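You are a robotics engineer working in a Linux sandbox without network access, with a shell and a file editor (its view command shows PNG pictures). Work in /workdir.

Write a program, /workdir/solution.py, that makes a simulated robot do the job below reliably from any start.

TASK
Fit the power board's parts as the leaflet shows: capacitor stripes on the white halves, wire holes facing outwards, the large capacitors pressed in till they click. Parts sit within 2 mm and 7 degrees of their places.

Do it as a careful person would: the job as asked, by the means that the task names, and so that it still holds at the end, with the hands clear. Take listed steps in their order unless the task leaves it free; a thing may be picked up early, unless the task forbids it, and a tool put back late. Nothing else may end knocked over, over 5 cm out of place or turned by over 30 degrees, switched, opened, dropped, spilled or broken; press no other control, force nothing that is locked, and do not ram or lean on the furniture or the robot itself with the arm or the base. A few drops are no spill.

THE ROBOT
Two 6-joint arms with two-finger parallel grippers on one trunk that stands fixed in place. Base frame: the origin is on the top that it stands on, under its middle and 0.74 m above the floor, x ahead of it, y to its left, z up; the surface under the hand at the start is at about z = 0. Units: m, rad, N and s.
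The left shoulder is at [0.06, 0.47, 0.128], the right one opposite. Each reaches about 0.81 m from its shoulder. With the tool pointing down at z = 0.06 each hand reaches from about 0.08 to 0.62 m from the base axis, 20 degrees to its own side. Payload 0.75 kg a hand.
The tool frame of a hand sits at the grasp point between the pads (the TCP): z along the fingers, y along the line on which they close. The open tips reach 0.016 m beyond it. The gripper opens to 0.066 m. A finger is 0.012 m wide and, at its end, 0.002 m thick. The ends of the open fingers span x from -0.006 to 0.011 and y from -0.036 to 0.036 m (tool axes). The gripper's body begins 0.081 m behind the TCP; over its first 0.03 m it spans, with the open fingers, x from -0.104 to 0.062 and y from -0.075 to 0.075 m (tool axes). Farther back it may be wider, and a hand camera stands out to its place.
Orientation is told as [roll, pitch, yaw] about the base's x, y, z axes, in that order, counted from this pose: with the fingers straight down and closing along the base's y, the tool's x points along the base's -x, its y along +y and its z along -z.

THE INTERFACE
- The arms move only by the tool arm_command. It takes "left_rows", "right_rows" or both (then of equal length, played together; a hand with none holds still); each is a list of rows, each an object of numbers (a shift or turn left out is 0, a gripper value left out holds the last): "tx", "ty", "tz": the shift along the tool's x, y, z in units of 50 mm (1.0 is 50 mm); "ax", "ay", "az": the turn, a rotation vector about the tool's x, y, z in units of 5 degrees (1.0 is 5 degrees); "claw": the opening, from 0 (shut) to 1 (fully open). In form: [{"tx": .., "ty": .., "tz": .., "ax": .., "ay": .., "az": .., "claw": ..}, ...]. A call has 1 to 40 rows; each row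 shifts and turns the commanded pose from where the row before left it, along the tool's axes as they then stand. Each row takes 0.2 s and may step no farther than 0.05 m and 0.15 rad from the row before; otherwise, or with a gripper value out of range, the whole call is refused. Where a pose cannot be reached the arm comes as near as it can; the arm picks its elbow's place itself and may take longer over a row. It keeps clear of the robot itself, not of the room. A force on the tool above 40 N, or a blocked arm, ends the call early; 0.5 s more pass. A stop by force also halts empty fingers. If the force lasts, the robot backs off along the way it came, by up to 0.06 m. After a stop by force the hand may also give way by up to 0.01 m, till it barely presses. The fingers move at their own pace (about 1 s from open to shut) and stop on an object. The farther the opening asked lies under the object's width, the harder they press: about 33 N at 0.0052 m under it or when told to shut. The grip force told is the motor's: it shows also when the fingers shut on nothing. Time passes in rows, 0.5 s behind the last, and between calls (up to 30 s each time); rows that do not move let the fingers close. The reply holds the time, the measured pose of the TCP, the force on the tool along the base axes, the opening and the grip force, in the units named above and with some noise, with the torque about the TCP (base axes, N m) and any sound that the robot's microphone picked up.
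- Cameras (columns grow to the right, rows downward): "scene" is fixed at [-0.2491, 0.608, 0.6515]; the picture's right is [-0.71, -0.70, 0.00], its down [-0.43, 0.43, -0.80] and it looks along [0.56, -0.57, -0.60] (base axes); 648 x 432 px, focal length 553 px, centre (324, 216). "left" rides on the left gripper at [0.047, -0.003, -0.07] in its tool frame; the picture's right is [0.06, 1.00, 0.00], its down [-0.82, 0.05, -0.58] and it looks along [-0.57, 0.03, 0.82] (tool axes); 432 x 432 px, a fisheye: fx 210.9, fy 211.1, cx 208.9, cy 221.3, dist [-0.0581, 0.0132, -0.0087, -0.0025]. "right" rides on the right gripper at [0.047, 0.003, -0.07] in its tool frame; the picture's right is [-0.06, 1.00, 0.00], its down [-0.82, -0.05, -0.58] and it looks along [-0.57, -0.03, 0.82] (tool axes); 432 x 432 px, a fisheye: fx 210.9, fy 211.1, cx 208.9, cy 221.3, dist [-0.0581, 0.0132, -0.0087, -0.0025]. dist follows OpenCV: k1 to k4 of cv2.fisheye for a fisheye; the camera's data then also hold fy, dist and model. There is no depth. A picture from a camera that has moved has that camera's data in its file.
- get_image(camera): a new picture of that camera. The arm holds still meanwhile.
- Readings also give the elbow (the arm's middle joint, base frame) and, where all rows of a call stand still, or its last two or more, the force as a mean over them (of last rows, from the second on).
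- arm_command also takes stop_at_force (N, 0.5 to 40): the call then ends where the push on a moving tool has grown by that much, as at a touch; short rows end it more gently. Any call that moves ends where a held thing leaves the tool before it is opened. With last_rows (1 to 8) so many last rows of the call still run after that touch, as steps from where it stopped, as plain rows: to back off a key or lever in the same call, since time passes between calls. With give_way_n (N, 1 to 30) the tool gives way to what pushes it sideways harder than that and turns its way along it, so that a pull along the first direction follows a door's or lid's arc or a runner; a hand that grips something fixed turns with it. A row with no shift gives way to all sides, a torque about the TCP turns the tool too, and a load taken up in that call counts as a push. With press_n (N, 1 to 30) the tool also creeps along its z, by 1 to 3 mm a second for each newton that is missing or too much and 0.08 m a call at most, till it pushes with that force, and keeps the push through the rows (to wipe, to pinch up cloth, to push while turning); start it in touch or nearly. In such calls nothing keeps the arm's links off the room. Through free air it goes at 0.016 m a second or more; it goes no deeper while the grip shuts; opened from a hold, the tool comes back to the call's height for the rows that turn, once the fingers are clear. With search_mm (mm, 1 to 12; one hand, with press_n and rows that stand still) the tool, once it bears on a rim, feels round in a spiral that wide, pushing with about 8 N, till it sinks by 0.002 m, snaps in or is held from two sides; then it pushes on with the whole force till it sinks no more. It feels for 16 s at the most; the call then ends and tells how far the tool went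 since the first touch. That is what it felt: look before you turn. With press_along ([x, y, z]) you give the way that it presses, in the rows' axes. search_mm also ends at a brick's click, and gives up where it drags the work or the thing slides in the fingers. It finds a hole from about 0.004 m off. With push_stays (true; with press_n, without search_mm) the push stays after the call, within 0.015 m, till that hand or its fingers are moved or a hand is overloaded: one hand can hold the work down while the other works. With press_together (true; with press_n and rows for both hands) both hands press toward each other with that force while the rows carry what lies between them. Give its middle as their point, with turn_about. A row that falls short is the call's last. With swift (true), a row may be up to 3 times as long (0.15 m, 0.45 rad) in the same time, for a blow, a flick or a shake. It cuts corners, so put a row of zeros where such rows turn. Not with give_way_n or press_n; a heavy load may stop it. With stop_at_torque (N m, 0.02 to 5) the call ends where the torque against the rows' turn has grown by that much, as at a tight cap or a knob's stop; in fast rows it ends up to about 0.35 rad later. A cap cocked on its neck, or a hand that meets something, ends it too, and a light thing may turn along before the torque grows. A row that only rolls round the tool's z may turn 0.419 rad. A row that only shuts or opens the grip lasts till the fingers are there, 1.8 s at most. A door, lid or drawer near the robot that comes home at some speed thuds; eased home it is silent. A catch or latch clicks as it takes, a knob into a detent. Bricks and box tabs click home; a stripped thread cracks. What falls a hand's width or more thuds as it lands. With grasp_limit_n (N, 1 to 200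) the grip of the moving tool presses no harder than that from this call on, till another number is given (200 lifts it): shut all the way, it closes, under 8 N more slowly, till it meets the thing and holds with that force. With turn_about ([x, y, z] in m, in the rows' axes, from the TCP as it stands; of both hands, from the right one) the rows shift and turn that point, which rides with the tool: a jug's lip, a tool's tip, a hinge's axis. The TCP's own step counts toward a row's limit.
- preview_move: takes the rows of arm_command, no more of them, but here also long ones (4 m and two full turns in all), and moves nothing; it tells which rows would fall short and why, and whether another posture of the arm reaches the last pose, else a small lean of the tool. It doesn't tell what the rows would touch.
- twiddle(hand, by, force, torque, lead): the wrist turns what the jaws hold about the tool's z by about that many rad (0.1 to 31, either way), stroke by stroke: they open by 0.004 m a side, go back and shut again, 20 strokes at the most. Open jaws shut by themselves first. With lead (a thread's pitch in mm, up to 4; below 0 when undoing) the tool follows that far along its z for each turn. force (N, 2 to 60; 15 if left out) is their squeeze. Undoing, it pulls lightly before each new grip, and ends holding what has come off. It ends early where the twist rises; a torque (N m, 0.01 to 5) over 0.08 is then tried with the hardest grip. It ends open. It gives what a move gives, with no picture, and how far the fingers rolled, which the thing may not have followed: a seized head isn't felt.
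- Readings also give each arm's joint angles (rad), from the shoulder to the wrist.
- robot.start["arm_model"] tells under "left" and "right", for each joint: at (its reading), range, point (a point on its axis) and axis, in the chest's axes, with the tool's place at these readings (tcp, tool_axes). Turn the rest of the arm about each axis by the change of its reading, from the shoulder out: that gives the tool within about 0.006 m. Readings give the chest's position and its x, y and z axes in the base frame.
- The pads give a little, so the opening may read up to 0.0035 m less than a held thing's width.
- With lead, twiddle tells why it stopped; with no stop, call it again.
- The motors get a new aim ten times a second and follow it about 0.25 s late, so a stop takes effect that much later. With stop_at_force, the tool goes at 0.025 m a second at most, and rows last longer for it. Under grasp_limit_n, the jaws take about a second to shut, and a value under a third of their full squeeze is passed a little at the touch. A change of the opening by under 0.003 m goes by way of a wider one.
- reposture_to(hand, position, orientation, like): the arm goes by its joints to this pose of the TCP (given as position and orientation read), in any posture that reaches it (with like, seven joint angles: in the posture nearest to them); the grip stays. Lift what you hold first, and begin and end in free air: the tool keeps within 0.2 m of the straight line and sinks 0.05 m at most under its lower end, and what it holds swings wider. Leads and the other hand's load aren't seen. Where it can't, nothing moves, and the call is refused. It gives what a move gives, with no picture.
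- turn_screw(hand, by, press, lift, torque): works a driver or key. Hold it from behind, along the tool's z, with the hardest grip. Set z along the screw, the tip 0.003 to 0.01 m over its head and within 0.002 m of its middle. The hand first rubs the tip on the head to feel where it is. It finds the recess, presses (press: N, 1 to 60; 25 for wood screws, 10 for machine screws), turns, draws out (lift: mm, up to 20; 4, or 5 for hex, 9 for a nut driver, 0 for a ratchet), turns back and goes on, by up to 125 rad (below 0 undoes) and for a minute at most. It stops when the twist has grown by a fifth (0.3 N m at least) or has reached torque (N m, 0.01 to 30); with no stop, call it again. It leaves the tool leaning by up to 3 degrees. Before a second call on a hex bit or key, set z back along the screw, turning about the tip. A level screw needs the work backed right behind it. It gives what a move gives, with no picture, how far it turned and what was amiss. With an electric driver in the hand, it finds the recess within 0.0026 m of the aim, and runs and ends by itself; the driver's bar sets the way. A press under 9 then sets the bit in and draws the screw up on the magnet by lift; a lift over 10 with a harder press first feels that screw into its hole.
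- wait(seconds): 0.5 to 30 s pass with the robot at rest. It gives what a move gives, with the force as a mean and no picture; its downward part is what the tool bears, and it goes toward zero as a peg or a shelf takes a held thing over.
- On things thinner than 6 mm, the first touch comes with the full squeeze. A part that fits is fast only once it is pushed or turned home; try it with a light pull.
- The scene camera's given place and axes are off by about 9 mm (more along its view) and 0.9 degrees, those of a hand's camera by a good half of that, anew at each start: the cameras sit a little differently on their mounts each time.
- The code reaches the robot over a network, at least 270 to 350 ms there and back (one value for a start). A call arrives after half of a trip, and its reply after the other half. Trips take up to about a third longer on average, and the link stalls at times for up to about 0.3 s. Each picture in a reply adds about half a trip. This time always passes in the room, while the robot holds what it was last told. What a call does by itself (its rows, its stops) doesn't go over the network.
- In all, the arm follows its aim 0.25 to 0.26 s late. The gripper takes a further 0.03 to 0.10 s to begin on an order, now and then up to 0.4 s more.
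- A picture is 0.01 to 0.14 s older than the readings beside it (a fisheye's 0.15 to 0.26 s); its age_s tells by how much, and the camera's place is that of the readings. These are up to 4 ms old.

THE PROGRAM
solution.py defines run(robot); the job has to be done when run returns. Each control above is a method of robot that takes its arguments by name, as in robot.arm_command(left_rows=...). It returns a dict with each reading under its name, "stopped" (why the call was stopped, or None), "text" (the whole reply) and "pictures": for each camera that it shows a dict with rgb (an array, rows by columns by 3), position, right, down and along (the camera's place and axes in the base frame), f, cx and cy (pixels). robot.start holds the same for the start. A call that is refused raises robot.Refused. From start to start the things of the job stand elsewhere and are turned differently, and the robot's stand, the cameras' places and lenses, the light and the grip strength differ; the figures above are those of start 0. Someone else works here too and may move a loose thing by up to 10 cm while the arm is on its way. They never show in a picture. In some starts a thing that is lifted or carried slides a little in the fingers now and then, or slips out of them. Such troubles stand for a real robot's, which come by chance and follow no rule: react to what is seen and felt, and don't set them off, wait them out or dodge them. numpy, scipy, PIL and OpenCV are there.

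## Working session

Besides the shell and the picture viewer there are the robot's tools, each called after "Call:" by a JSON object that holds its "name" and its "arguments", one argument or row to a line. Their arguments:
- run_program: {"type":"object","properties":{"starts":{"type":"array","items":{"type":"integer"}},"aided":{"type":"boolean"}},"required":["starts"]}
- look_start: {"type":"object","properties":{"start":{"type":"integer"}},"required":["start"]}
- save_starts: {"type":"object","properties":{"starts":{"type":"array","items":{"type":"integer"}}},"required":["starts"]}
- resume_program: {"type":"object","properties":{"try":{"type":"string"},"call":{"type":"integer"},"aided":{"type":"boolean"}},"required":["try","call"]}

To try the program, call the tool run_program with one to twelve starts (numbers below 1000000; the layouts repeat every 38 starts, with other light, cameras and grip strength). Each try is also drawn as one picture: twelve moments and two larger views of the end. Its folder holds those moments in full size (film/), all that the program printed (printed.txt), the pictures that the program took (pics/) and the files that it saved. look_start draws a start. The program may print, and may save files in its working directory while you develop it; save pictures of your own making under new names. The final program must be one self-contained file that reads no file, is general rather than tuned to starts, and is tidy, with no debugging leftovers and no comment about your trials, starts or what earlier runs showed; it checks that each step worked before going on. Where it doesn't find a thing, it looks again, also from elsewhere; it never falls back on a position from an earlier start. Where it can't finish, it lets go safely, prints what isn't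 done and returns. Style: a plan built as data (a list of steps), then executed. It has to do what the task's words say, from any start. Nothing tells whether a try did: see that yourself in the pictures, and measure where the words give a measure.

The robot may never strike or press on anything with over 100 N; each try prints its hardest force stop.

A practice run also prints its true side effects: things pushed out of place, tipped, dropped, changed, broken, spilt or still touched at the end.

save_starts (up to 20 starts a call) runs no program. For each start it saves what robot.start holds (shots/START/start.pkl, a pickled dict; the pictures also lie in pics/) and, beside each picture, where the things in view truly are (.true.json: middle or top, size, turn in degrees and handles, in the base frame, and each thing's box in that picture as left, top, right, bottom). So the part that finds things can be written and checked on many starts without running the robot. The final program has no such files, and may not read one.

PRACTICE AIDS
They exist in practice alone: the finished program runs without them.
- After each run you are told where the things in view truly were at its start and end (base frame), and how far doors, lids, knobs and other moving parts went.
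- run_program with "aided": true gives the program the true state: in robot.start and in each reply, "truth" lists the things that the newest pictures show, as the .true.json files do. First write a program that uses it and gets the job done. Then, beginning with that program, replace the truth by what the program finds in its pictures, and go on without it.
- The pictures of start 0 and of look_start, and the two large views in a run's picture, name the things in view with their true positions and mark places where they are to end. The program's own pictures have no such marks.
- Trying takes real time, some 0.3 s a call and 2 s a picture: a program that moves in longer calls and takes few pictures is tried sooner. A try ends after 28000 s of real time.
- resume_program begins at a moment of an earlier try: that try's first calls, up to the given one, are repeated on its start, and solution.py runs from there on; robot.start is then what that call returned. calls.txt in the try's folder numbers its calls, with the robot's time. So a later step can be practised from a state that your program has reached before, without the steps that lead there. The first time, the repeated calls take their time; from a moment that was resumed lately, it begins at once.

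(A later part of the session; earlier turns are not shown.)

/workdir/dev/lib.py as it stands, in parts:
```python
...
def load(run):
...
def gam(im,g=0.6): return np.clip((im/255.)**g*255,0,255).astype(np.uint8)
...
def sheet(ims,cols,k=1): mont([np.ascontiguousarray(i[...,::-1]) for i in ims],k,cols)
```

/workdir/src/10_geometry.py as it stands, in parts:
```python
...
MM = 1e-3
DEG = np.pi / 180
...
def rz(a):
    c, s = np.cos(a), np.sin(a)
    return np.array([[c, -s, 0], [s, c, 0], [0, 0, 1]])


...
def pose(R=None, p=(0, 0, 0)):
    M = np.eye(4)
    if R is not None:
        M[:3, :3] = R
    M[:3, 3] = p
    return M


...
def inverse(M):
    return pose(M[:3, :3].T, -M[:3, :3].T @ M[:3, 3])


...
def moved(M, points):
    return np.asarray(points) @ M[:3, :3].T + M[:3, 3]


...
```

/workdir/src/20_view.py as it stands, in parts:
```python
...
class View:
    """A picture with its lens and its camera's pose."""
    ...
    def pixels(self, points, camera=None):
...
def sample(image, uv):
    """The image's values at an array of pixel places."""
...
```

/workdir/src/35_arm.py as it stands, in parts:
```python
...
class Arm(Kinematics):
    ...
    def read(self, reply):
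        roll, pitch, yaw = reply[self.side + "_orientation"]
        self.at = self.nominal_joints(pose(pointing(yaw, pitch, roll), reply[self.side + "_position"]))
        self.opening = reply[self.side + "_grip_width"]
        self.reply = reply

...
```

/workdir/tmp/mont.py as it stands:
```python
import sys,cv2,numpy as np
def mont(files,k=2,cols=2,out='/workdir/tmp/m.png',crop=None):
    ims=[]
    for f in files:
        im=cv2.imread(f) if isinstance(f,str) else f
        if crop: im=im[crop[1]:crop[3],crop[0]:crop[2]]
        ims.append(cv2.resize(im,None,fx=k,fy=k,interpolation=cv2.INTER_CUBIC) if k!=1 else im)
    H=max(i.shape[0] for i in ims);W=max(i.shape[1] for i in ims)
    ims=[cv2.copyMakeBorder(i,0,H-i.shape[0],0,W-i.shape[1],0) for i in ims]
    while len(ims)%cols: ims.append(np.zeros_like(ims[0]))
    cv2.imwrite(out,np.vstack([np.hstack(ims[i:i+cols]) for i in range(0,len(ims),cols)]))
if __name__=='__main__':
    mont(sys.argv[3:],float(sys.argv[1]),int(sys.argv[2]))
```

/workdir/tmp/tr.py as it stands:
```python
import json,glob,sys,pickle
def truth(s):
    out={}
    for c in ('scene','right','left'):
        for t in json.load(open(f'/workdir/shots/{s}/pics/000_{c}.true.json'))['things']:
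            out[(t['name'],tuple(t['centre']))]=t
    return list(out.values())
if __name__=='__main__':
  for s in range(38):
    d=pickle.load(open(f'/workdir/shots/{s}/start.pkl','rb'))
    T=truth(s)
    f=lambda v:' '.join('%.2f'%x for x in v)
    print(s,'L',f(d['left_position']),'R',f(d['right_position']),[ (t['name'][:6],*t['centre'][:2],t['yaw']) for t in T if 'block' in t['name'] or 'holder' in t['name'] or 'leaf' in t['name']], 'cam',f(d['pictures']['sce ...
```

Call:
{"name": "run_program", "arguments": {
  "starts": [0,5,6,4],
  "aided": true
}}

```text
start 0: the program crashed; ended at 133 s after 68 calls; force stops 2, the hardest at 40 N; side effects: power large2 is still touched; picture: runs/012_start0/film.png
truly, at the start (base frame, m): buzzer middle [0.272, -0.169, 0.01], turned -128.0 degrees; film capacitor middle [0.078, 0.265, 0.006], turned -108.0 degrees; screw terminal middle [0.495, 0.408, 0.006], turned -89.0 degrees; screw terminal middle [0.423, 0.254, 0.019], turned 36.0 degrees; choke middle [0.164, 0.006, 0.014], turned 80.0 degrees; small capacitor middle [0.404, -0.099, 0.008], turned 71.0 degrees; small capacitor middle [0.472, 0.095, 0.008], turned -31.0 degrees; power relay middle [0.428, -0.093, 0.016], turned -129.0 degrees; power relay middle [0.401, 0.047, 0.016], turned 122.0 degrees; power relay middle [0.485, 0.291, 0.016], turned 133.0 degrees; transformer middle [0.344, 0.443, 0.017], turned 58.0 degrees; heat sink middle [0.167, -0.287, 0.022], turned 161.0 degrees; large capacitor middle [0.312, 0.257, 0.03], turned 82.0 degrees; large capacitor middle [0.209, 0.181, 0.029], turned 27.0 degrees; power board holder middle [0.275, -0.02, 0.014], turned -90.0 degrees; wide parts block middle [0.332, 0.258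, 0.006], turned -90.0 degrees
truly, at the end (base frame, m): buzzer middle [0.272, -0.169, 0.01], turned -128.0 degrees; film capacitor middle [0.078, 0.265, 0.006], turned -108.0 degrees; screw terminal middle [0.495, 0.408, 0.006], turned -89.0 degrees; screw terminal middle [0.162, 0.263, 0.006], turned 35.0 degrees; choke middle [0.164, 0.006, 0.014], turned 80.0 degrees; small capacitor middle [0.404, -0.099, 0.008], turned 71.0 degrees; small capacitor middle [0.472, 0.095, 0.008], turned -31.0 degrees; power relay middle [0.428, -0.093, 0.016], turned -129.0 degrees; power relay middle [0.401, 0.047, 0.016], turned 122.0 degrees; power relay middle [0.485, 0.291, 0.016], turned 133.0 degrees; transformer middle [0.344, 0.443, 0.017], turned 58.0 degrees; heat sink middle [0.167, -0.287, 0.022], turned 161.0 degrees; large capacitor middle [0.31, 0.259, 0.03], turned 83.0 degrees; large capacitor middle [0.206, 0.184, 0.029], turned 28.0 degrees; wide parts block middle [0.331, 0.259, 0.006], turned -91.0 degrees; power board holder middle [0.275, -0.02, 0.014], turned -90.0 degrees
]
   lifted [0.421, 0.256, 0.039] 37.0 29 [('wide', [0.332, 0.258, 0.006], -90.0, 0)] [0.6, 0.0, -4.0] [0.01, -0.11, 0.12] 0.0115 []
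   set down [0.162, 0.263, 0.006] 35.0 90 [('wide', [0.332, 0.258, 0.006], -90.0, 0)] [-0.2, -0.9, -3.3] [-0.18, 0.0, 0.0] 0.0455 []
large capacitor hold
   grasped [0.209, 0.181, 0.029] 28.0 0 [('wide', [0.332, 0.258, 0.006], -90.0, 0)] [0.7, 0.6, 6.9] [0.14, 0.11, 0.01] 0.0235 []
   lifted [0.208, 0.183, 0.044] 28.0 0 [('wide', [0.331, 0.258, 0.014], -91.0, 4)] [0.8, 0.3, -7.6] [-0.1, -0.07, 0.01] 0.0235 []
[ 1.27  0.86  1.01 -0.03  0.65  0.01]
Traceback (most recent call last):
  File "solution.py", line 551, in run
    try: main(r)
         ~~~~^^^
  File "solution.py", line 622, in main
    print(R.joints(H)); jgo(R, shift(z=0.03) @ H, via=0, opening=0.0); lgo(R, shift(z=-0.012) @ H, step=0.005, free=False); print(R.reply['right_contact_force'], R.here()[:3, 3] - H[:3, 3])
                                                                       ~~~^^^^^^^^^^^^^^^^^^^^^^^^^^^^^^^^^^^^^^^^^^^^^^^^
  File "solution.py", line 559, in lgo
    def lgo(a, B, step=0.01, **k): return a.follow(a.straight_line(a.here(), B, step), **k)
                                          ~~~~~~~~^^^^^^^^^^^^^^^^^^^^^^^^^^^^^^^^^^^^^^^^^
  File "solution.py", line 562, in _logged
    q0, aim0, b = self.at.copy(), self.aim.copy(), self.bias.copy(); rep = _follow(self, path, *a, **k)
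                                                                           ~~~~~~~^^^^^^^^^^^^^^^^^^^^^
  File "solution.py", line 318, in follow
    reply = self.send(rows, **options)
  File "solution.py", line 301, in send
    self.take_aim()
    ~~~~~~~~~~~~~^^
  File "solution.py", line 270, in take_aim
    self.read(self.robot.reposture_to(hand=self.side, like=self.reply[self.side + "_joint angles"], **told))
              ~~~~~~~~~~~~~~~~~~~~~~~^^^^^^^^^^^^^^^^^^^^^^^^^^^^^^^^^^^^^^^^^^^^^^^^^^^^^^^^^^^^^^^^^^^^^^
  File "solution.py", line 544, in call
    rep = getattr(s._r, name)(**k); s.last = {**s.last, **rep}
Refused: it found no way there; nothing moved

start 5: the program crashed; ended at 6 s after 5 calls; force stops 0; side effects: none; picture: runs/012_start5/film.png
truly, at the start (base frame, m): buzzer middle [0.39, -0.117, 0.01], turned 18.0 degrees; film capacitor middle [0.406, 0.108, 0.006], turned -120.0 degrees; screw terminal middle [0.378, 0.019, 0.006], turned -116.0 degrees; screw terminal middle [0.154, 0.335, 0.006], turned -12.0 degrees; choke middle [0.186, 0.191, 0.01], turned -87.0 degrees; small capacitor middle [0.394, -0.175, 0.008], turned 147.0 degrees; small capacitor middle [0.248, 0.321, 0.023], turned 20.0 degrees; power relay middle [0.316, -0.234, 0.023], turned -127.0 degrees; power relay middle [0.374, 0.405, 0.016], turned -118.0 degrees; power relay middle [0.238, 0.412, 0.016], turned -146.0 degrees; transformer middle [0.147, 0.261, 0.017], turned 160.0 degrees; heat sink middle [0.113, -0.135, 0.007], turned 72.0 degrees; large capacitor middle [0.158, 0.054, 0.013], turned -68.0 degrees; large capacitor middle [0.618, 0.249, 0.013], turned 15.0 degrees; clock module middle [0.409, -0.411, 0.017], turned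 -90.0 degrees; control knob middle [0.351, -0.387, 0.022], turned -90.0 degrees
truly, at the end (base frame, m): buzzer middle [0.39, -0.117, 0.01], turned 18.0 degrees; film capacitor middle [0.406, 0.108, 0.006], turned -120.0 degrees; screw terminal middle [0.378, 0.019, 0.006], turned -116.0 degrees; screw terminal middle [0.154, 0.335, 0.006], turned -12.0 degrees; choke middle [0.186, 0.191, 0.01], turned -87.0 degrees; small capacitor middle [0.394, -0.175, 0.008], turned 147.0 degrees; small capacitor middle [0.248, 0.321, 0.023], turned 20.0 degrees; power relay middle [0.316, -0.234, 0.023], turned -127.0 degrees; power relay middle [0.374, 0.405, 0.016], turned -118.0 degrees; power relay middle [0.238, 0.412, 0.016], turned -146.0 degrees; transformer middle [0.147, 0.261, 0.017], turned 160.0 degrees; heat sink middle [0.113, -0.135, 0.007], turned 72.0 degrees; large capacitor middle [0.158, 0.054, 0.013], turned -68.0 degrees; large capacitor middle [0.618, 0.249, 0.013], turned 15.0 degrees; spacer middle [0.293, -0.363, 0.025], turned -90.0 degrees; thumb nut middle [0.293, -0.315, 0.021], turned -90.0 degrees
Traceback (most recent call last):
  File "solution.py", line 551, in run
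    try: main(r)
         ~~~~^^^
  File "solution.py", line 598, in main
    C, W = calibrate(r, arms, ['left', 'right'])
           ~~~~~~~~~^^^^^^^^^^^^^^^^^^^^^^^^^^^^
  File "solution.py", line 573, in calibrate
    b = [t for t in r.start['truth'] if 'holder' in t['name']][0]['centre']
        ~~~~~~~~~~~~~~~~~~~~~~~~~~~~~~~~~~~~~~~~~~~~~~~~~~~~~~^^^
IndexError: list index out of range

start 6: the program ran to its end; ended at 220 s after 108 calls; force stops 0; side effects: none; picture: runs/012_start6/film.png
truly, at the start (base frame, m): buzzer middle [0.342, -0.271, 0.016], turned 4.0 degrees; film capacitor middle [0.455, 0.29, 0.019], turned 119.0 degrees; screw terminal middle [0.369, -0.104, 0.006], turned -100.0 degrees; screw terminal middle [0.312, 0.095, 0.006], turned -147.0 degrees; choke middle [0.119, 0.188, 0.014], turned -127.0 degrees; small capacitor middle [0.412, -0.142, 0.008], turned -17.0 degrees; small capacitor middle [0.282, 0.219, 0.022], turned -179.0 degrees; power relay middle [0.451, -0.075, 0.016], turned 137.0 degrees; power relay middle [0.427, 0.038, 0.016], turned 162.0 degrees; power relay middle [0.295, 0.375, 0.016], turned -54.0 degrees; transformer middle [0.184, 0.383, 0.017], turned -67.0 degrees; heat sink middle [0.504, -0.25, 0.007], turned 168.0 degrees; large capacitor middle [0.389, 0.214, 0.03], turned 119.0 degrees; large capacitor middle [0.112, 0.024, 0.013], turned -133.0 degrees; power board holder middle [0.275, -0.07, 0.014], turned -90.0 degrees; leaflet middle [0.588, 0.011, 0.133], turned -89.0 degrees
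truly, at the end (base frame, m): buzzer middle [0.15, -0.265, 0.009], turned 1.0 degrees; film capacitor middle [0.472, 0.295, 0.006], turned 152.0 degrees; screw terminal middle [0.369, -0.104, 0.006], turned -100.0 degrees; screw terminal middle [0.312, 0.09, 0.006], turned -152.0 degrees; choke middle [0.119, 0.188, 0.014], turned -127.0 degrees; small capacitor middle [0.412, -0.142, 0.008], turned -17.0 degrees; small capacitor middle [0.281, 0.207, 0.022], turned -177.0 degrees; power relay middle [0.451, -0.075, 0.016], turned 137.0 degrees; power relay middle [0.427, 0.038, 0.016], turned 162.0 degrees; power relay middle [0.295, 0.375, 0.016], turned -54.0 degrees; transformer middle [0.184, 0.383, 0.017], turned -67.0 degrees; heat sink middle [0.504, -0.25, 0.007], turned 168.0 degrees; large capacitor middle [0.389, 0.208, 0.029], turned 122.0 degrees; large capacitor middle [0.112, 0.024, 0.013], turned -133.0 degrees; thumb nut middle [0.293, -0.365, 0.021], turned -90.0 degrees; spacer middle [0.293, -0.413, 0.025], turned -90.0 degrees
.03] 0.0101 []
   pry 30 [0.449, 0.289, 0.021] 116.0 28 [('wide', [0.335, 0.219, 0.006], -89.0, 0)] [-6.9, 2.6, 13.1] [0.13, 0.26, 0.1] 0.0101 []
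   lifted [0.447, 0.29, 0.033] 117.0 29 [('wide', [0.334, 0.22, 0.012], -89.0, 2)] [1.8, -0.5, -8.4] [-0.19, -0.11, -0.08] 0.0099 []
small capacitor pry
   grasped [0.281, 0.218, 0.022] -179.0 0 [('wide', [0.335, 0.218, 0.006], -89.0, 0)] [4.2, -2.9, 0.5] [-0.27, -0.02, 0.01] 0.0149 []
   lifted [0.28, 0.216, 0.022] -178.0 1 [('wide', [0.333, 0.217, 0.006], -88.0, 0)] [2.2, -4.4, -6.9] [-0.24, 0.06, -0.02] 0.0147 []
   set down [0.279, 0.215, 0.022] -178.0 0 [('wide', [0.333, 0.217, 0.006], -88.0, 0)] [-0.2, -1.3, -3.1] [-0.12, -0.07, 0.02] 0.0456 []
large capacitor twist
   grasped [0.386, 0.213, 0.03] 121.0 1 [('wide', [0.332, 0.217, 0.006], -88.0, 0)] [-3.5, 4.6, 0.8] [-0.1, 0.01, 0.0] 0.0235 []
   lifted [0.387, 0.213, 0.042] 121.0 2 [('wide', [0.333, 0.216, 0.014], -88.0, 4)] [-1.4, 0.6, -8.6] [0.36, 0.13, -0.07] 0.0235 []
   twisted [0.387, 0.211, 0.04] 121.0 1 [('wide', [0.333, 0.214, 0.012], -87.0, 3)] [2.0, -1.3, -7.5] [0.01, 0.0, 0.19] 0.0235 []
   twisted [0.387, 0.21, 0.037] 121.0 1 [('wide', [0.333, 0.212, 0.01], -87.0, 2)] [2.6, -2.7, -6.9] [-0.06, -0.09, 0.18] 0.0235 []
   twisted [0.387, 0.211, 0.035] 122.0 1 [('wide', [0.333, 0.212, 0.008], -86.0, 1)] [-0.4, 1.3, -7.2] [0.17, -0.03, 0.11] 0.0235 []
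   rocked [0.387, 0.21, 0.032] 123.0 1 [('wide', [0.333, 0.212, 0.006], -86.0, 0)] [4.2, -3.1, -2.7] [0.04, 0.21, -0.11] 0.0233 []
   rocked [0.39, 0.208, 0.032] 122.0 3 [('wide', [0.335, 0.21, 0.006], -87.0, 0)] [0.7, 0.0, 5.8] [0.07, 0.02, -0.01] 0.0 []
   pry 6 [0.391, 0.208, 0.031] 122.0 7 [('wide', [0.335, 0.21, 0.006], -87.0, 0)] [3.4, -0.6, 13.5] [-0.12, 0.02, -0.02] 0.0 []
   pry 12 [0.389, 0.208, 0.031] 122.0 0 [('wide', [0.335, 0.21, 0.006], -87.0, 0)] [4.0, -3.6, 12.8] [-0.29, -0.1, -0.01] 0.0 []
   pry 18 [0.389, 0.208, 0.03] 122.0 1 [('wide', [0.335, 0.21, 0.006], -87.0, 0)] [-1.3, 2.4, 17.7] [0.09, 0.22, -0.07] 0.0 []
   pry 24 [0.389, 0.208, 0.03] 121.0 1 [('wide', [0.335, 0.21, 0.006], -87.0, 0)] [-0.3, 1.4, 16.7] [0.0, 0.1, -0.04] 0.0 []
   pry 30 [0.389, 0.208, 0.029] 121.0 0 [('wide', [0.335, 0.21, 0.006], -87.0, 0)] [-4.0, 1.1, 27.1] [-0.21, 0.23, -0.19] 0.0 []
   lifted [0.389, 0.208, 0.029] 122.0 0 [('wide', [0.335, 0.21, 0.006], -87.0, 0)] [0.3, -0.3, -3.6] [-0.05, -0.12, 0.06] 0.0 []
   set down [0.112, 0.024, 0.013] -133.0 90 [] [0.3, -1.1, -3.7] [-0.16, -0.04, 0.02] 0.0451 []

start 4: the program crashed; ended at 6 s after 5 calls; force stops 0; side effects: none; picture: runs/012_start4/film.png
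truly, at the start (base frame, m): buzzer middle [0.46, 0.012, 0.01], turned 163.0 degrees; film capacitor middle [0.24, 0.324, 0.019], turned 78.0 degrees; screw terminal middle [0.422, -0.026, 0.006], turned -170.0 degrees; screw terminal middle [0.0, 0.168, 0.006], turned -65.0 degrees; choke middle [0.39, 0.117, 0.014], turned -165.0 degrees; small capacitor middle [0.139, -0.144, 0.008], turned 64.0 degrees; small capacitor middle [0.483, 0.223, 0.008], turned -125.0 degrees; power relay middle [0.43, -0.136, 0.016], turned 53.0 degrees; power relay middle [0.125, 0.122, 0.016], turned 1.0 degrees; power relay middle [0.244, 0.424, 0.016], turned -107.0 degrees; transformer middle [0.338, 0.425, 0.017], turned 74.0 degrees; heat sink middle [0.274, -0.236, 0.028], turned 6.0 degrees; large capacitor middle [0.462, 0.387, 0.013], turned 36.0 degrees; large capacitor middle [0.37, 0.33, 0.03], turned 26.0 degrees; clock module middle [0.409, -0.411, 0.017], turned -90.0 degrees; control knob middle [0.351, -0.387, 0.022], turned -90.0 degrees
truly, at the end (base frame, m): buzzer middle [0.46, 0.012, 0.01], turned 163.0 degrees; film capacitor middle [0.24, 0.324, 0.019], turned 78.0 degrees; screw terminal middle [0.422, -0.026, 0.006], turned -170.0 degrees; screw terminal middle [0.0, 0.168, 0.006], turned -65.0 degrees; choke middle [0.39, 0.117, 0.014], turned -165.0 degrees; small capacitor middle [0.139, -0.144, 0.008], turned 64.0 degrees; small capacitor middle [0.483, 0.223, 0.008], turned -125.0 degrees; power relay middle [0.43, -0.136, 0.016], turned 53.0 degrees; power relay middle [0.125, 0.122, 0.016], turned 1.0 degrees; power relay middle [0.244, 0.424, 0.016], turned -107.0 degrees; transformer middle [0.338, 0.425, 0.017], turned 74.0 degrees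; heat sink middle [0.274, -0.236, 0.028], turned 6.0 degrees; large capacitor middle [0.462, 0.387, 0.013], turned 36.0 degrees; large capacitor middle [0.37, 0.33, 0.03], turned 26.0 degrees; spacer middle [0.293, -0.363, 0.025], turned -90.0 degrees; thumb nut middle [0.293, -0.315, 0.021], turned -90.0 degrees
Traceback (most recent call last):
  File "solution.py", line 551, in run
    try: main(r)
         ~~~~^^^
  File "solution.py", line 598, in main
    C, W = calibrate(r, arms, ['left', 'right'])
           ~~~~~~~~~^^^^^^^^^^^^^^^^^^^^^^^^^^^^
  File "solution.py", line 573, in calibrate
    b = [t for t in r.start['truth'] if 'holder' in t['name']][0]['centre']
        ~~~~~~~~~~~~~~~~~~~~~~~~~~~~~~~~~~~~~~~~~~~~~~~~~~~~~~^^^
IndexError: list index out of range
```

```bash
cd /workdir; head -12 runs/012_start0/printed.txt | cut -c1-170; head -24 runs/012_start6/printed.txt | cut -c1-170; cat > dev/t.py <<'E'
exec(open('/workdir/dev/lib.py').read())
L,K,V=load('012_start0')
for i,e in enumerate(L['log']):
    r=e['rep']
    if e['kind']!='pic' and r['stopped']: print(i+1,r['stopped'],r['right_position'],r['right_contact_force'],r['left_position'])
ims=[v.rgb[60:330,80:350] for v in V if v.tag and v.tag[0] in('look','lifted')][:4]
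L,K,V=load('012_start6')
ims+=[v.rgb[60:330,80:350] for v in V if v.tag and v.tag[0] in('look','lifted')][:8]
sheet([gam(i,.8) for i in ims],6,1.1)
E
python dev/t.py
```

```text
screw terminal pry
   grasped [0.424, 0.254, 0.019] 36.0 2 [('wide', [0.332, 0.258, 0.006], -90.0, 0)] [1.4, -1.4, -0.8] [0.13, -0.12, 0.09] 0.0115 []
   lifted [0.422, 0.253, 0.029] 36.0 1 [('wide', [0.331, 0.258, 0.012], -90.0, 3)] [-1.5, 1.5, -6.9] [0.47, 0.04, 0.06] 0.0115 []
   pry 6 [0.422, 0.254, 0.019] 36.0 3 [('wide', [0.332, 0.258, 0.006], -90.0, 0)] [3.4, -1.9, 0.5] [0.61, 0.19, 0.02] 0.0115 []
   pry 12 [0.422, 0.254, 0.019] 36.0 7 [('wide', [0.332, 0.258, 0.006], -90.0, 0)] [5.0, -2.9, -0.2] [0.53, 0.18, -0.05] 0.012 []
   pry 18 [0.421, 0.254, 0.02] 37.0 12 [('wide', [0.332, 0.258, 0.006], -90.0, 0)] [4.6, -1.7, 0.1] [0.59, 0.18, -0.06] 0.0123 []
   pry 24 [0.421, 0.255, 0.02] 37.0 17 [('wide', [0.332, 0.258, 0.006], -90.0, 0)] [3.3, -2.5, -0.5] [0.17, 0.2, -0.1] 0.0125 []
   pry 30 [0.42, 0.256, 0.021] 37.0 26 [('wide', [0.332, 0.258, 0.006], -90.0, 0)] [1.4, 0.7, 0.4] [0.23, 0.21, -0.14] 0.012 []
   lifted [0.421, 0.256, 0.039] 37.0 29 [('wide', [0.332, 0.258, 0.006], -90.0, 0)] [0.6, 0.0, -4.0] [0.01, -0.11, 0.12] 0.0115 []
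   set down [0.162, 0.263, 0.006] 35.0 90 [('wide', [0.332, 0.258, 0.006], -90.0, 0)] [-0.2, -0.9, -3.3] [-0.18, 0.0, 0.0] 0.0455 []
large capacitor hold
   grasped [0.209, 0.181, 0.029] 28.0 0 [('wide', [0.332, 0.258, 0.006], -90.0, 0)] [0.7, 0.6, 6.9] [0.14, 0.11, 0.01] 0.0235 []
buzzer pry
   grasped [0.342, -0.273, 0.016] 8.0 0 [('narr', [0.313, -0.285, 0.006], -85.0, 0)] [0.7, 1.6, 2.4] [-0.09, 0.09, 0.0] 0.0166 []
   lifted [0.343, -0.273, 0.035] 8.0 0 [('narr', [0.313, -0.286, 0.006], -85.0, 0)] [0.8, 0.2, -3.3] [0.03, -0.12, 0.0] 0.0166 []
   set down [0.15, -0.265, 0.009] 1.0 90 [('narr', [0.313, -0.286, 0.006], -85.0, 0)] [1.0, 1.0, -3.0] [0.12, -0.01, -0.04] 0.0445 []
film capacitor pry
   grasped [0.455, 0.29, 0.019] 119.0 1 [('wide', [0.336, 0.219, 0.006], -89.0, 0)] [0.4, -0.4, 4.2] [-0.12, -0.02, -0.05] 0.0099 []
   lifted [0.454, 0.291, 0.03] 119.0 1 [('wide', [0.335, 0.219, 0.012], -89.0, 2)] [1.4, -0.3, -7.3] [-0.1, -0.22, 0.02] 0.0099 []
   pry 6 [0.453, 0.291, 0.019] 119.0 5 [('wide', [0.335, 0.219, 0.006], -89.0, 0)] [5.3, -1.2, -1.4] [-0.11, 0.15, 0.0] 0.0099 []
   pry 12 [0.452, 0.29, 0.02] 118.0 10 [('wide', [0.335, 0.219, 0.006], -89.0, 0)] [4.5, -1.7, -0.7] [-0.2, 0.19, 0.02] 0.0101 []
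   pry 18 [0.451, 0.29, 0.02] 118.0 16 [('wide', [0.335, 0.219, 0.006], -89.0, 0)] [0.6, -0.7, 1.8] [-0.16, 0.22, 0.01] 0.0101 []
   pry 24 [0.45, 0.29, 0.021] 117.0 22 [('wide', [0.335, 0.219, 0.006], -89.0, 0)] [1.2, 0.0, 0.7] [-0.07, 0.23, 0.03] 0.0101 []
   pry 30 [0.449, 0.289, 0.021] 116.0 28 [('wide', [0.335, 0.219, 0.006], -89.0, 0)] [-6.9, 2.6, 13.1] [0.13, 0.26, 0.1] 0.0101 []
   lifted [0.447, 0.29, 0.033] 117.0 29 [('wide', [0.334, 0.22, 0.012], -89.0, 2)] [1.8, -0.5, -8.4] [-0.19, -0.11, -0.08] 0.0099 []
small capacitor pry
   grasped [0.281, 0.218, 0.022] -179.0 0 [('wide', [0.335, 0.218, 0.006], -89.0, 0)] [4.2, -2.9, 0.5] [-0.27, -0.02, 0.01] 0.0149 []
   lifted [0.28, 0.216, 0.022] -178.0 1 [('wide', [0.333, 0.217, 0.006], -88.0, 0)] [2.2, -4.4, -6.9] [-0.24, 0.06, -0.02] 0.0147 []
   set down [0.279, 0.215, 0.022] -178.0 0 [('wide', [0.333, 0.217, 0.006], -88.0, 0)] [-0.2, -1.3, -3.1] [-0.12, -0.07, 0.02] 0.0456 []
large capacitor twist
   grasped [0.386, 0.213, 0.03] 121.0 1 [('wide', [0.332, 0.217, 0.006], -88.0, 0)] [-3.5, 4.6, 0.8] [-0.1, 0.01, 0.0] 0.0235 []
   lifted [0.387, 0.213, 0.042] 121.0 2 [('wide', [0.333, 0.216, 0.014], -88.0, 4)] [-1.4, 0.6, -8.6] [0.36, 0.13, -0.07] 0.0235 []
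   twisted [0.387, 0.211, 0.04] 121.0 1 [('wide', [0.333, 0.214, 0.012], -87.0, 3)] [2.0, -1.3, -7.5] [0.01, 0.0, 0.19] 0.0235 []
   twisted [0.387, 0.21, 0.037] 121.0 1 [('wide', [0.333, 0.212, 0.01], -87.0, 2)] [2.6, -2.7, -6.9] [-0.06, -0.09, 0.18] 0.0235 []
   twisted [0.387, 0.211, 0.035] 122.0 1 [('wide', [0.333, 0.212, 0.008], -86.0, 1)] [-0.4, 1.3, -7.2] [0.17, -0.03, 0.11] 0.0235 []
   rocked [0.387, 0.21, 0.032] 123.0 1 [('wide', [0.333, 0.212, 0.006], -86.0, 0)] [4.2, -3.1, -2.7] [0.04, 0.21, -0.11] 0.0233 []
65 stopped in row 16 (right hand): the force on the tool passed its limit at 40 N (the readings are from after the stop) (hand on the other arm); the commanded pose is now the measured one [0.335, 0.0827, 0.1042] [3.1, 4.4, 4.6] [0.2052, 0.181, 0.051]
67 stopped in row 14 (right hand): the force on the tool passed its limit at 40 N (the readings are from after the stop) (hand on the other arm); the commanded pose is now the measured one [0.3532, 0.0984, 0.1086] [-0.4, -1.8, -1.2] [0.2043, 0.1827, 0.0501]
```

View /workdir/tmp/m.png

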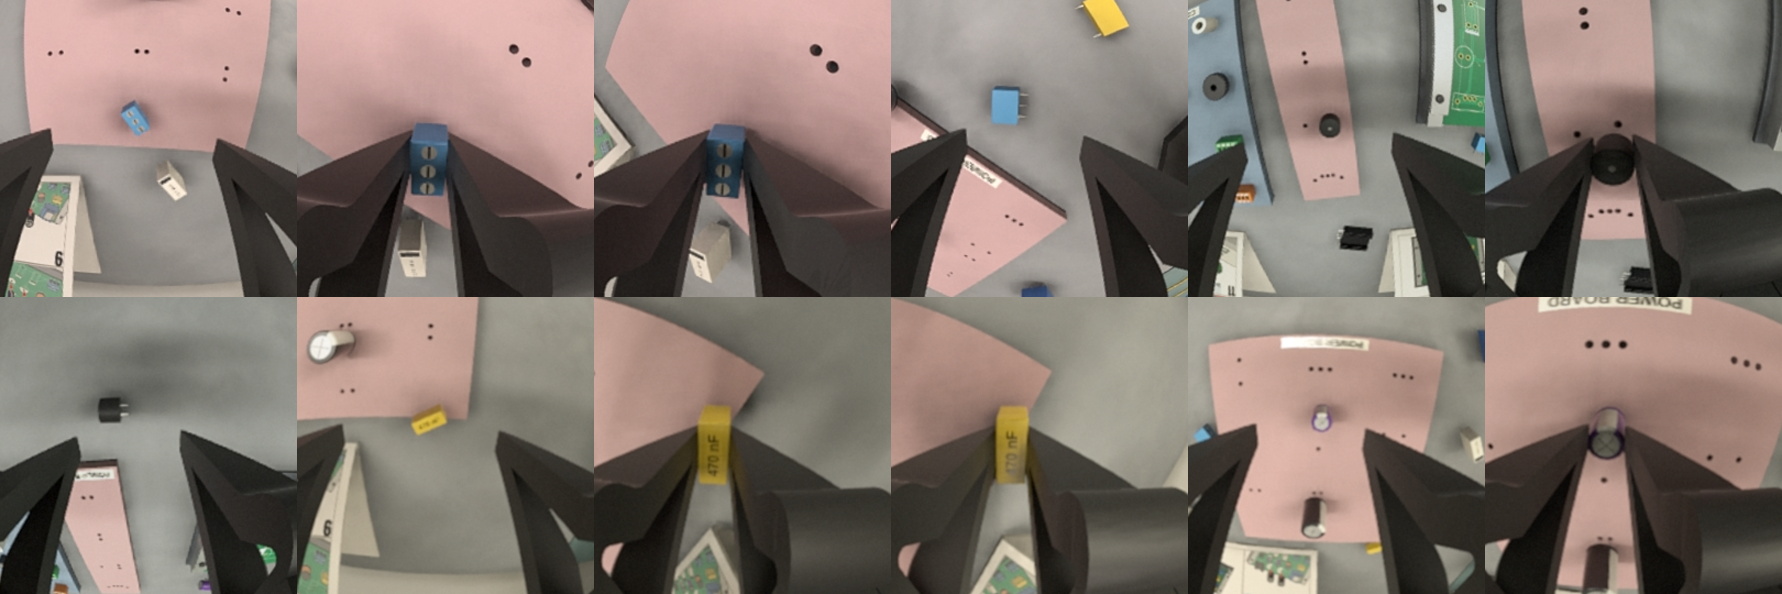

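```bash
cd /workdir; cat > dev/t.py <<'E'
exec(open('/workdir/dev/lib.py').read())
L,K,V=load('012_start6')
for i,e in enumerate(L['log']):
    r=e['rep']
    if e['kind']!='pic' and e['tag'] and e['tag'][1]=='small capacitor' and i<92: print(i+1,e['kind'],r['clock'],r['stopped'],r['left_position'],r['left_contact_force'],r['left_grip_width'],r['left_grip_force'],[t['centre'] for t in r['truth'] if t['name'] in('small capacitor','wide parts block') and t['centre'][1]>0])
L,K,V=load('011_start0')
O=[v for v in V if v.tag=='outline']; ims=[]
for v in O:
    T=v.hands['left'][0]; e=moved(inverse(T),v.pose[:3,3]); ax=1 if abs(e[0])>abs(e[1]) else 0
    a,z=np.meshgrid(np.arange(-125,125,.5),np.arange(-190,30,.5)); P=np.zeros(a.shape+(3,)); P[...,ax]=a; P[...,2]=z
    if ax==0: P[...,1]=np.sign(e[1])*17
    im=gam(sample(v.rgb,v.pixels(moved(T,P*MM))),.55).copy()
    for g in range(-120,121,20): cv2.line(im,(int((g+125)*2),0),(int((g+125)*2),440),(255,255,0) if g else (255,0,0),1) if g%40==0 else 0
    for g in range(-180,21,20): cv2.line(im,(0,(g+190)*2),(500,(g+190)*2),(0,255,255) if g else (255,0,0),1) if g%40==0 else 0
    print(ax,e); ims.append(im)
sheet(ims,3,1.2)
E
python dev/t.py
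```

```text
63 wait 122.0 None [0.2522, 0.2162, 0.1332] [3.2, -3.2, 1.2] 0.0449 0.0 [[0.281, 0.219, 0.022], [0.335, 0.22, 0.006]]
64 arm_command 123.6 None [0.2793, 0.2186, 0.0678] [-0.5, -0.2, 3.1] 0.0449 0.0 [[0.281, 0.219, 0.022], [0.335, 0.22, 0.006]]
65 arm_command 125.4 None [0.2783, 0.2204, 0.0338] [0.9, -1.7, 1.3] 0.0449 0.0 [[0.281, 0.219, 0.022], [0.335, 0.22, 0.006]]
66 arm_command 126.7 None [0.2781, 0.2197, 0.0331] [-0.2, 0.6, 1.2] 0.0449 0.0 [[0.281, 0.219, 0.022], [0.335, 0.22, 0.006]]
67 arm_command 127.9 None [0.2791, 0.2177, 0.0352] [2.9, -3.5, -2.0] 0.0449 0.1 [[0.281, 0.219, 0.022], [0.335, 0.22, 0.006]]
68 arm_command 129.3 None [0.2797, 0.2194, 0.0356] [4.2, -2.9, 0.5] 0.0149 29.9 [[0.281, 0.218, 0.022], [0.335, 0.218, 0.006]]
69 arm_command 131.8 None [0.2784, 0.218, 0.0501] [2.2, -4.4, -6.9] 0.0147 29.8 [[0.28, 0.216, 0.022], [0.333, 0.217, 0.006]]
71 arm_command 133.6 stopped in row 3 (left hand): the held thing left the tool; the commanded pose is now the measured one [0.2804, 0.2146, 0.0787] [0.4, -0.9, 1.6] 0.0 15.4 [[0.279, 0.215, 0.021], [0.333, 0.217, 0.006]]
72 reposture_to 134.7 None [0.2808, 0.2148, 0.0774] [-0.3, 0.9, 1.1] 0.0 14.8 [[0.279, 0.216, 0.021], [0.333, 0.217, 0.006]]
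73 arm_command 143.1 None [0.1448, 0.2395, 0.0284] [2.1, -3.5, 0.3] 0.0 15.1 [[0.279, 0.215, 0.022], [0.333, 0.217, 0.006]]
74 arm_command 144.7 None [0.1442, 0.2395, 0.0282] [0.8, -1.4, -2.1] 0.0456 0.1 [[0.279, 0.215, 0.022], [0.333, 0.217, 0.006]]
75 arm_command 146.8 None [0.1421, 0.2401, 0.0871] [0.4, -0.4, -3.2] 0.0456 0.1 [[0.279, 0.215, 0.022], [0.333, 0.217, 0.006]]
77 wait 149.1 None [0.1421, 0.2403, 0.0881] [-0.2, -1.3, -3.1] 0.0456 0.0 [[0.279, 0.215, 0.022], [0.333, 0.217, 0.006]]
78 arm_command 151.5 None [0.2944, 0.3529, 0.2175] [-2.7, 2.1, -2.6] 0.0456 0.0 [[0.279, 0.215, 0.022]]
79 arm_command 153.6 None [0.3625, 0.2126, 0.1284] [-4.4, 2.3, -0.4] 0.0456 0.1 [[0.279, 0.215, 0.022], [0.333, 0.217, 0.006]]
1 [ 0.197  0.007 -0.037]
1 [ 0.14   0.004 -0.013]
0 [ 0.009 -0.2   -0.037]
0 [ 0.008 -0.14  -0.013]
1 [-0.201 -0.006 -0.036]
```

View /workdir/tmp/m.png

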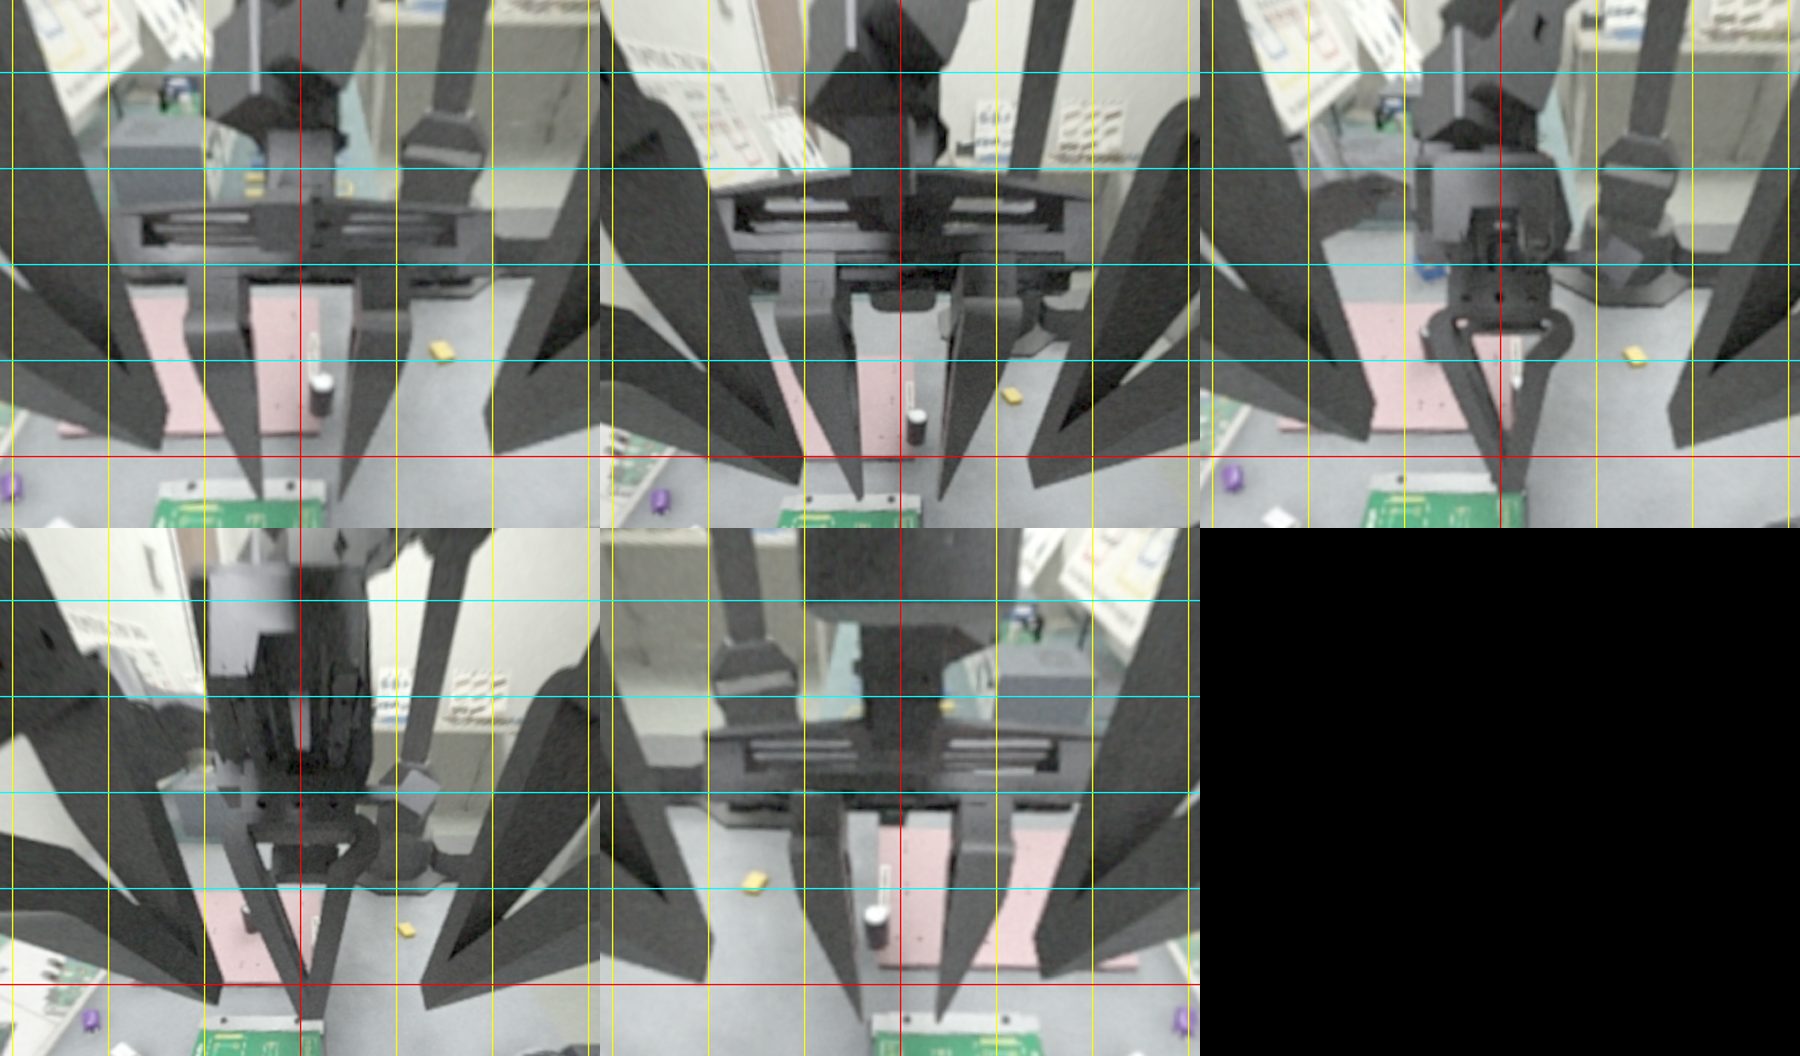

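```bash
cd /workdir
cat > dev/t.py <<'E'
exec(open('/workdir/dev/lib.py').read())
ims=[]
for s in (0,3,9,14,21,30):
    d=pickle.load(open(f'/workdir/shots/{s}/start.pkl','rb')); v=View(d['pictures']['scene']); im=gam(v.rgb,.8).copy()
    def line(P,c): cv2.polylines(im,[np.round(v.pixels(np.array(P,float))).astype(np.int32)],False,c,1,cv2.LINE_AA)
    a=np.linspace(0,2*np.pi,30)
    for z in (0,.05): line(np.c_[.05*np.cos(a),.05*np.sin(a),0*a+z],(255,0,0))
    line([(0,0,0),(0,0,.4)],(255,0,0)); line([(0,0,.05),(-.2,0,.45)],(255,255,0))
    for y in (.47,-.47):
        line(np.c_[.06+.1*np.cos(a),y+.1*np.sin(a),0*a],(255,0,0))
    for t in truth(s):
        if t['name']=='leaflet':
            M=pose(rz(t['yaw']*DEG),t['centre'][:2]+[0]); print(s,t)
            line(moved(M,[(-.21,-.0965,0),(.21,-.0965,0),(.21,.0965,.265),(-.21,.0965,.265),(-.21,-.0965,0),(-.21,.0965,0),(-.21,.0965,.265)]),(255,0,255))
    ims.append(im)
sheet(ims,3,1)
E
python dev/t.py
```

```text
(no output)
```

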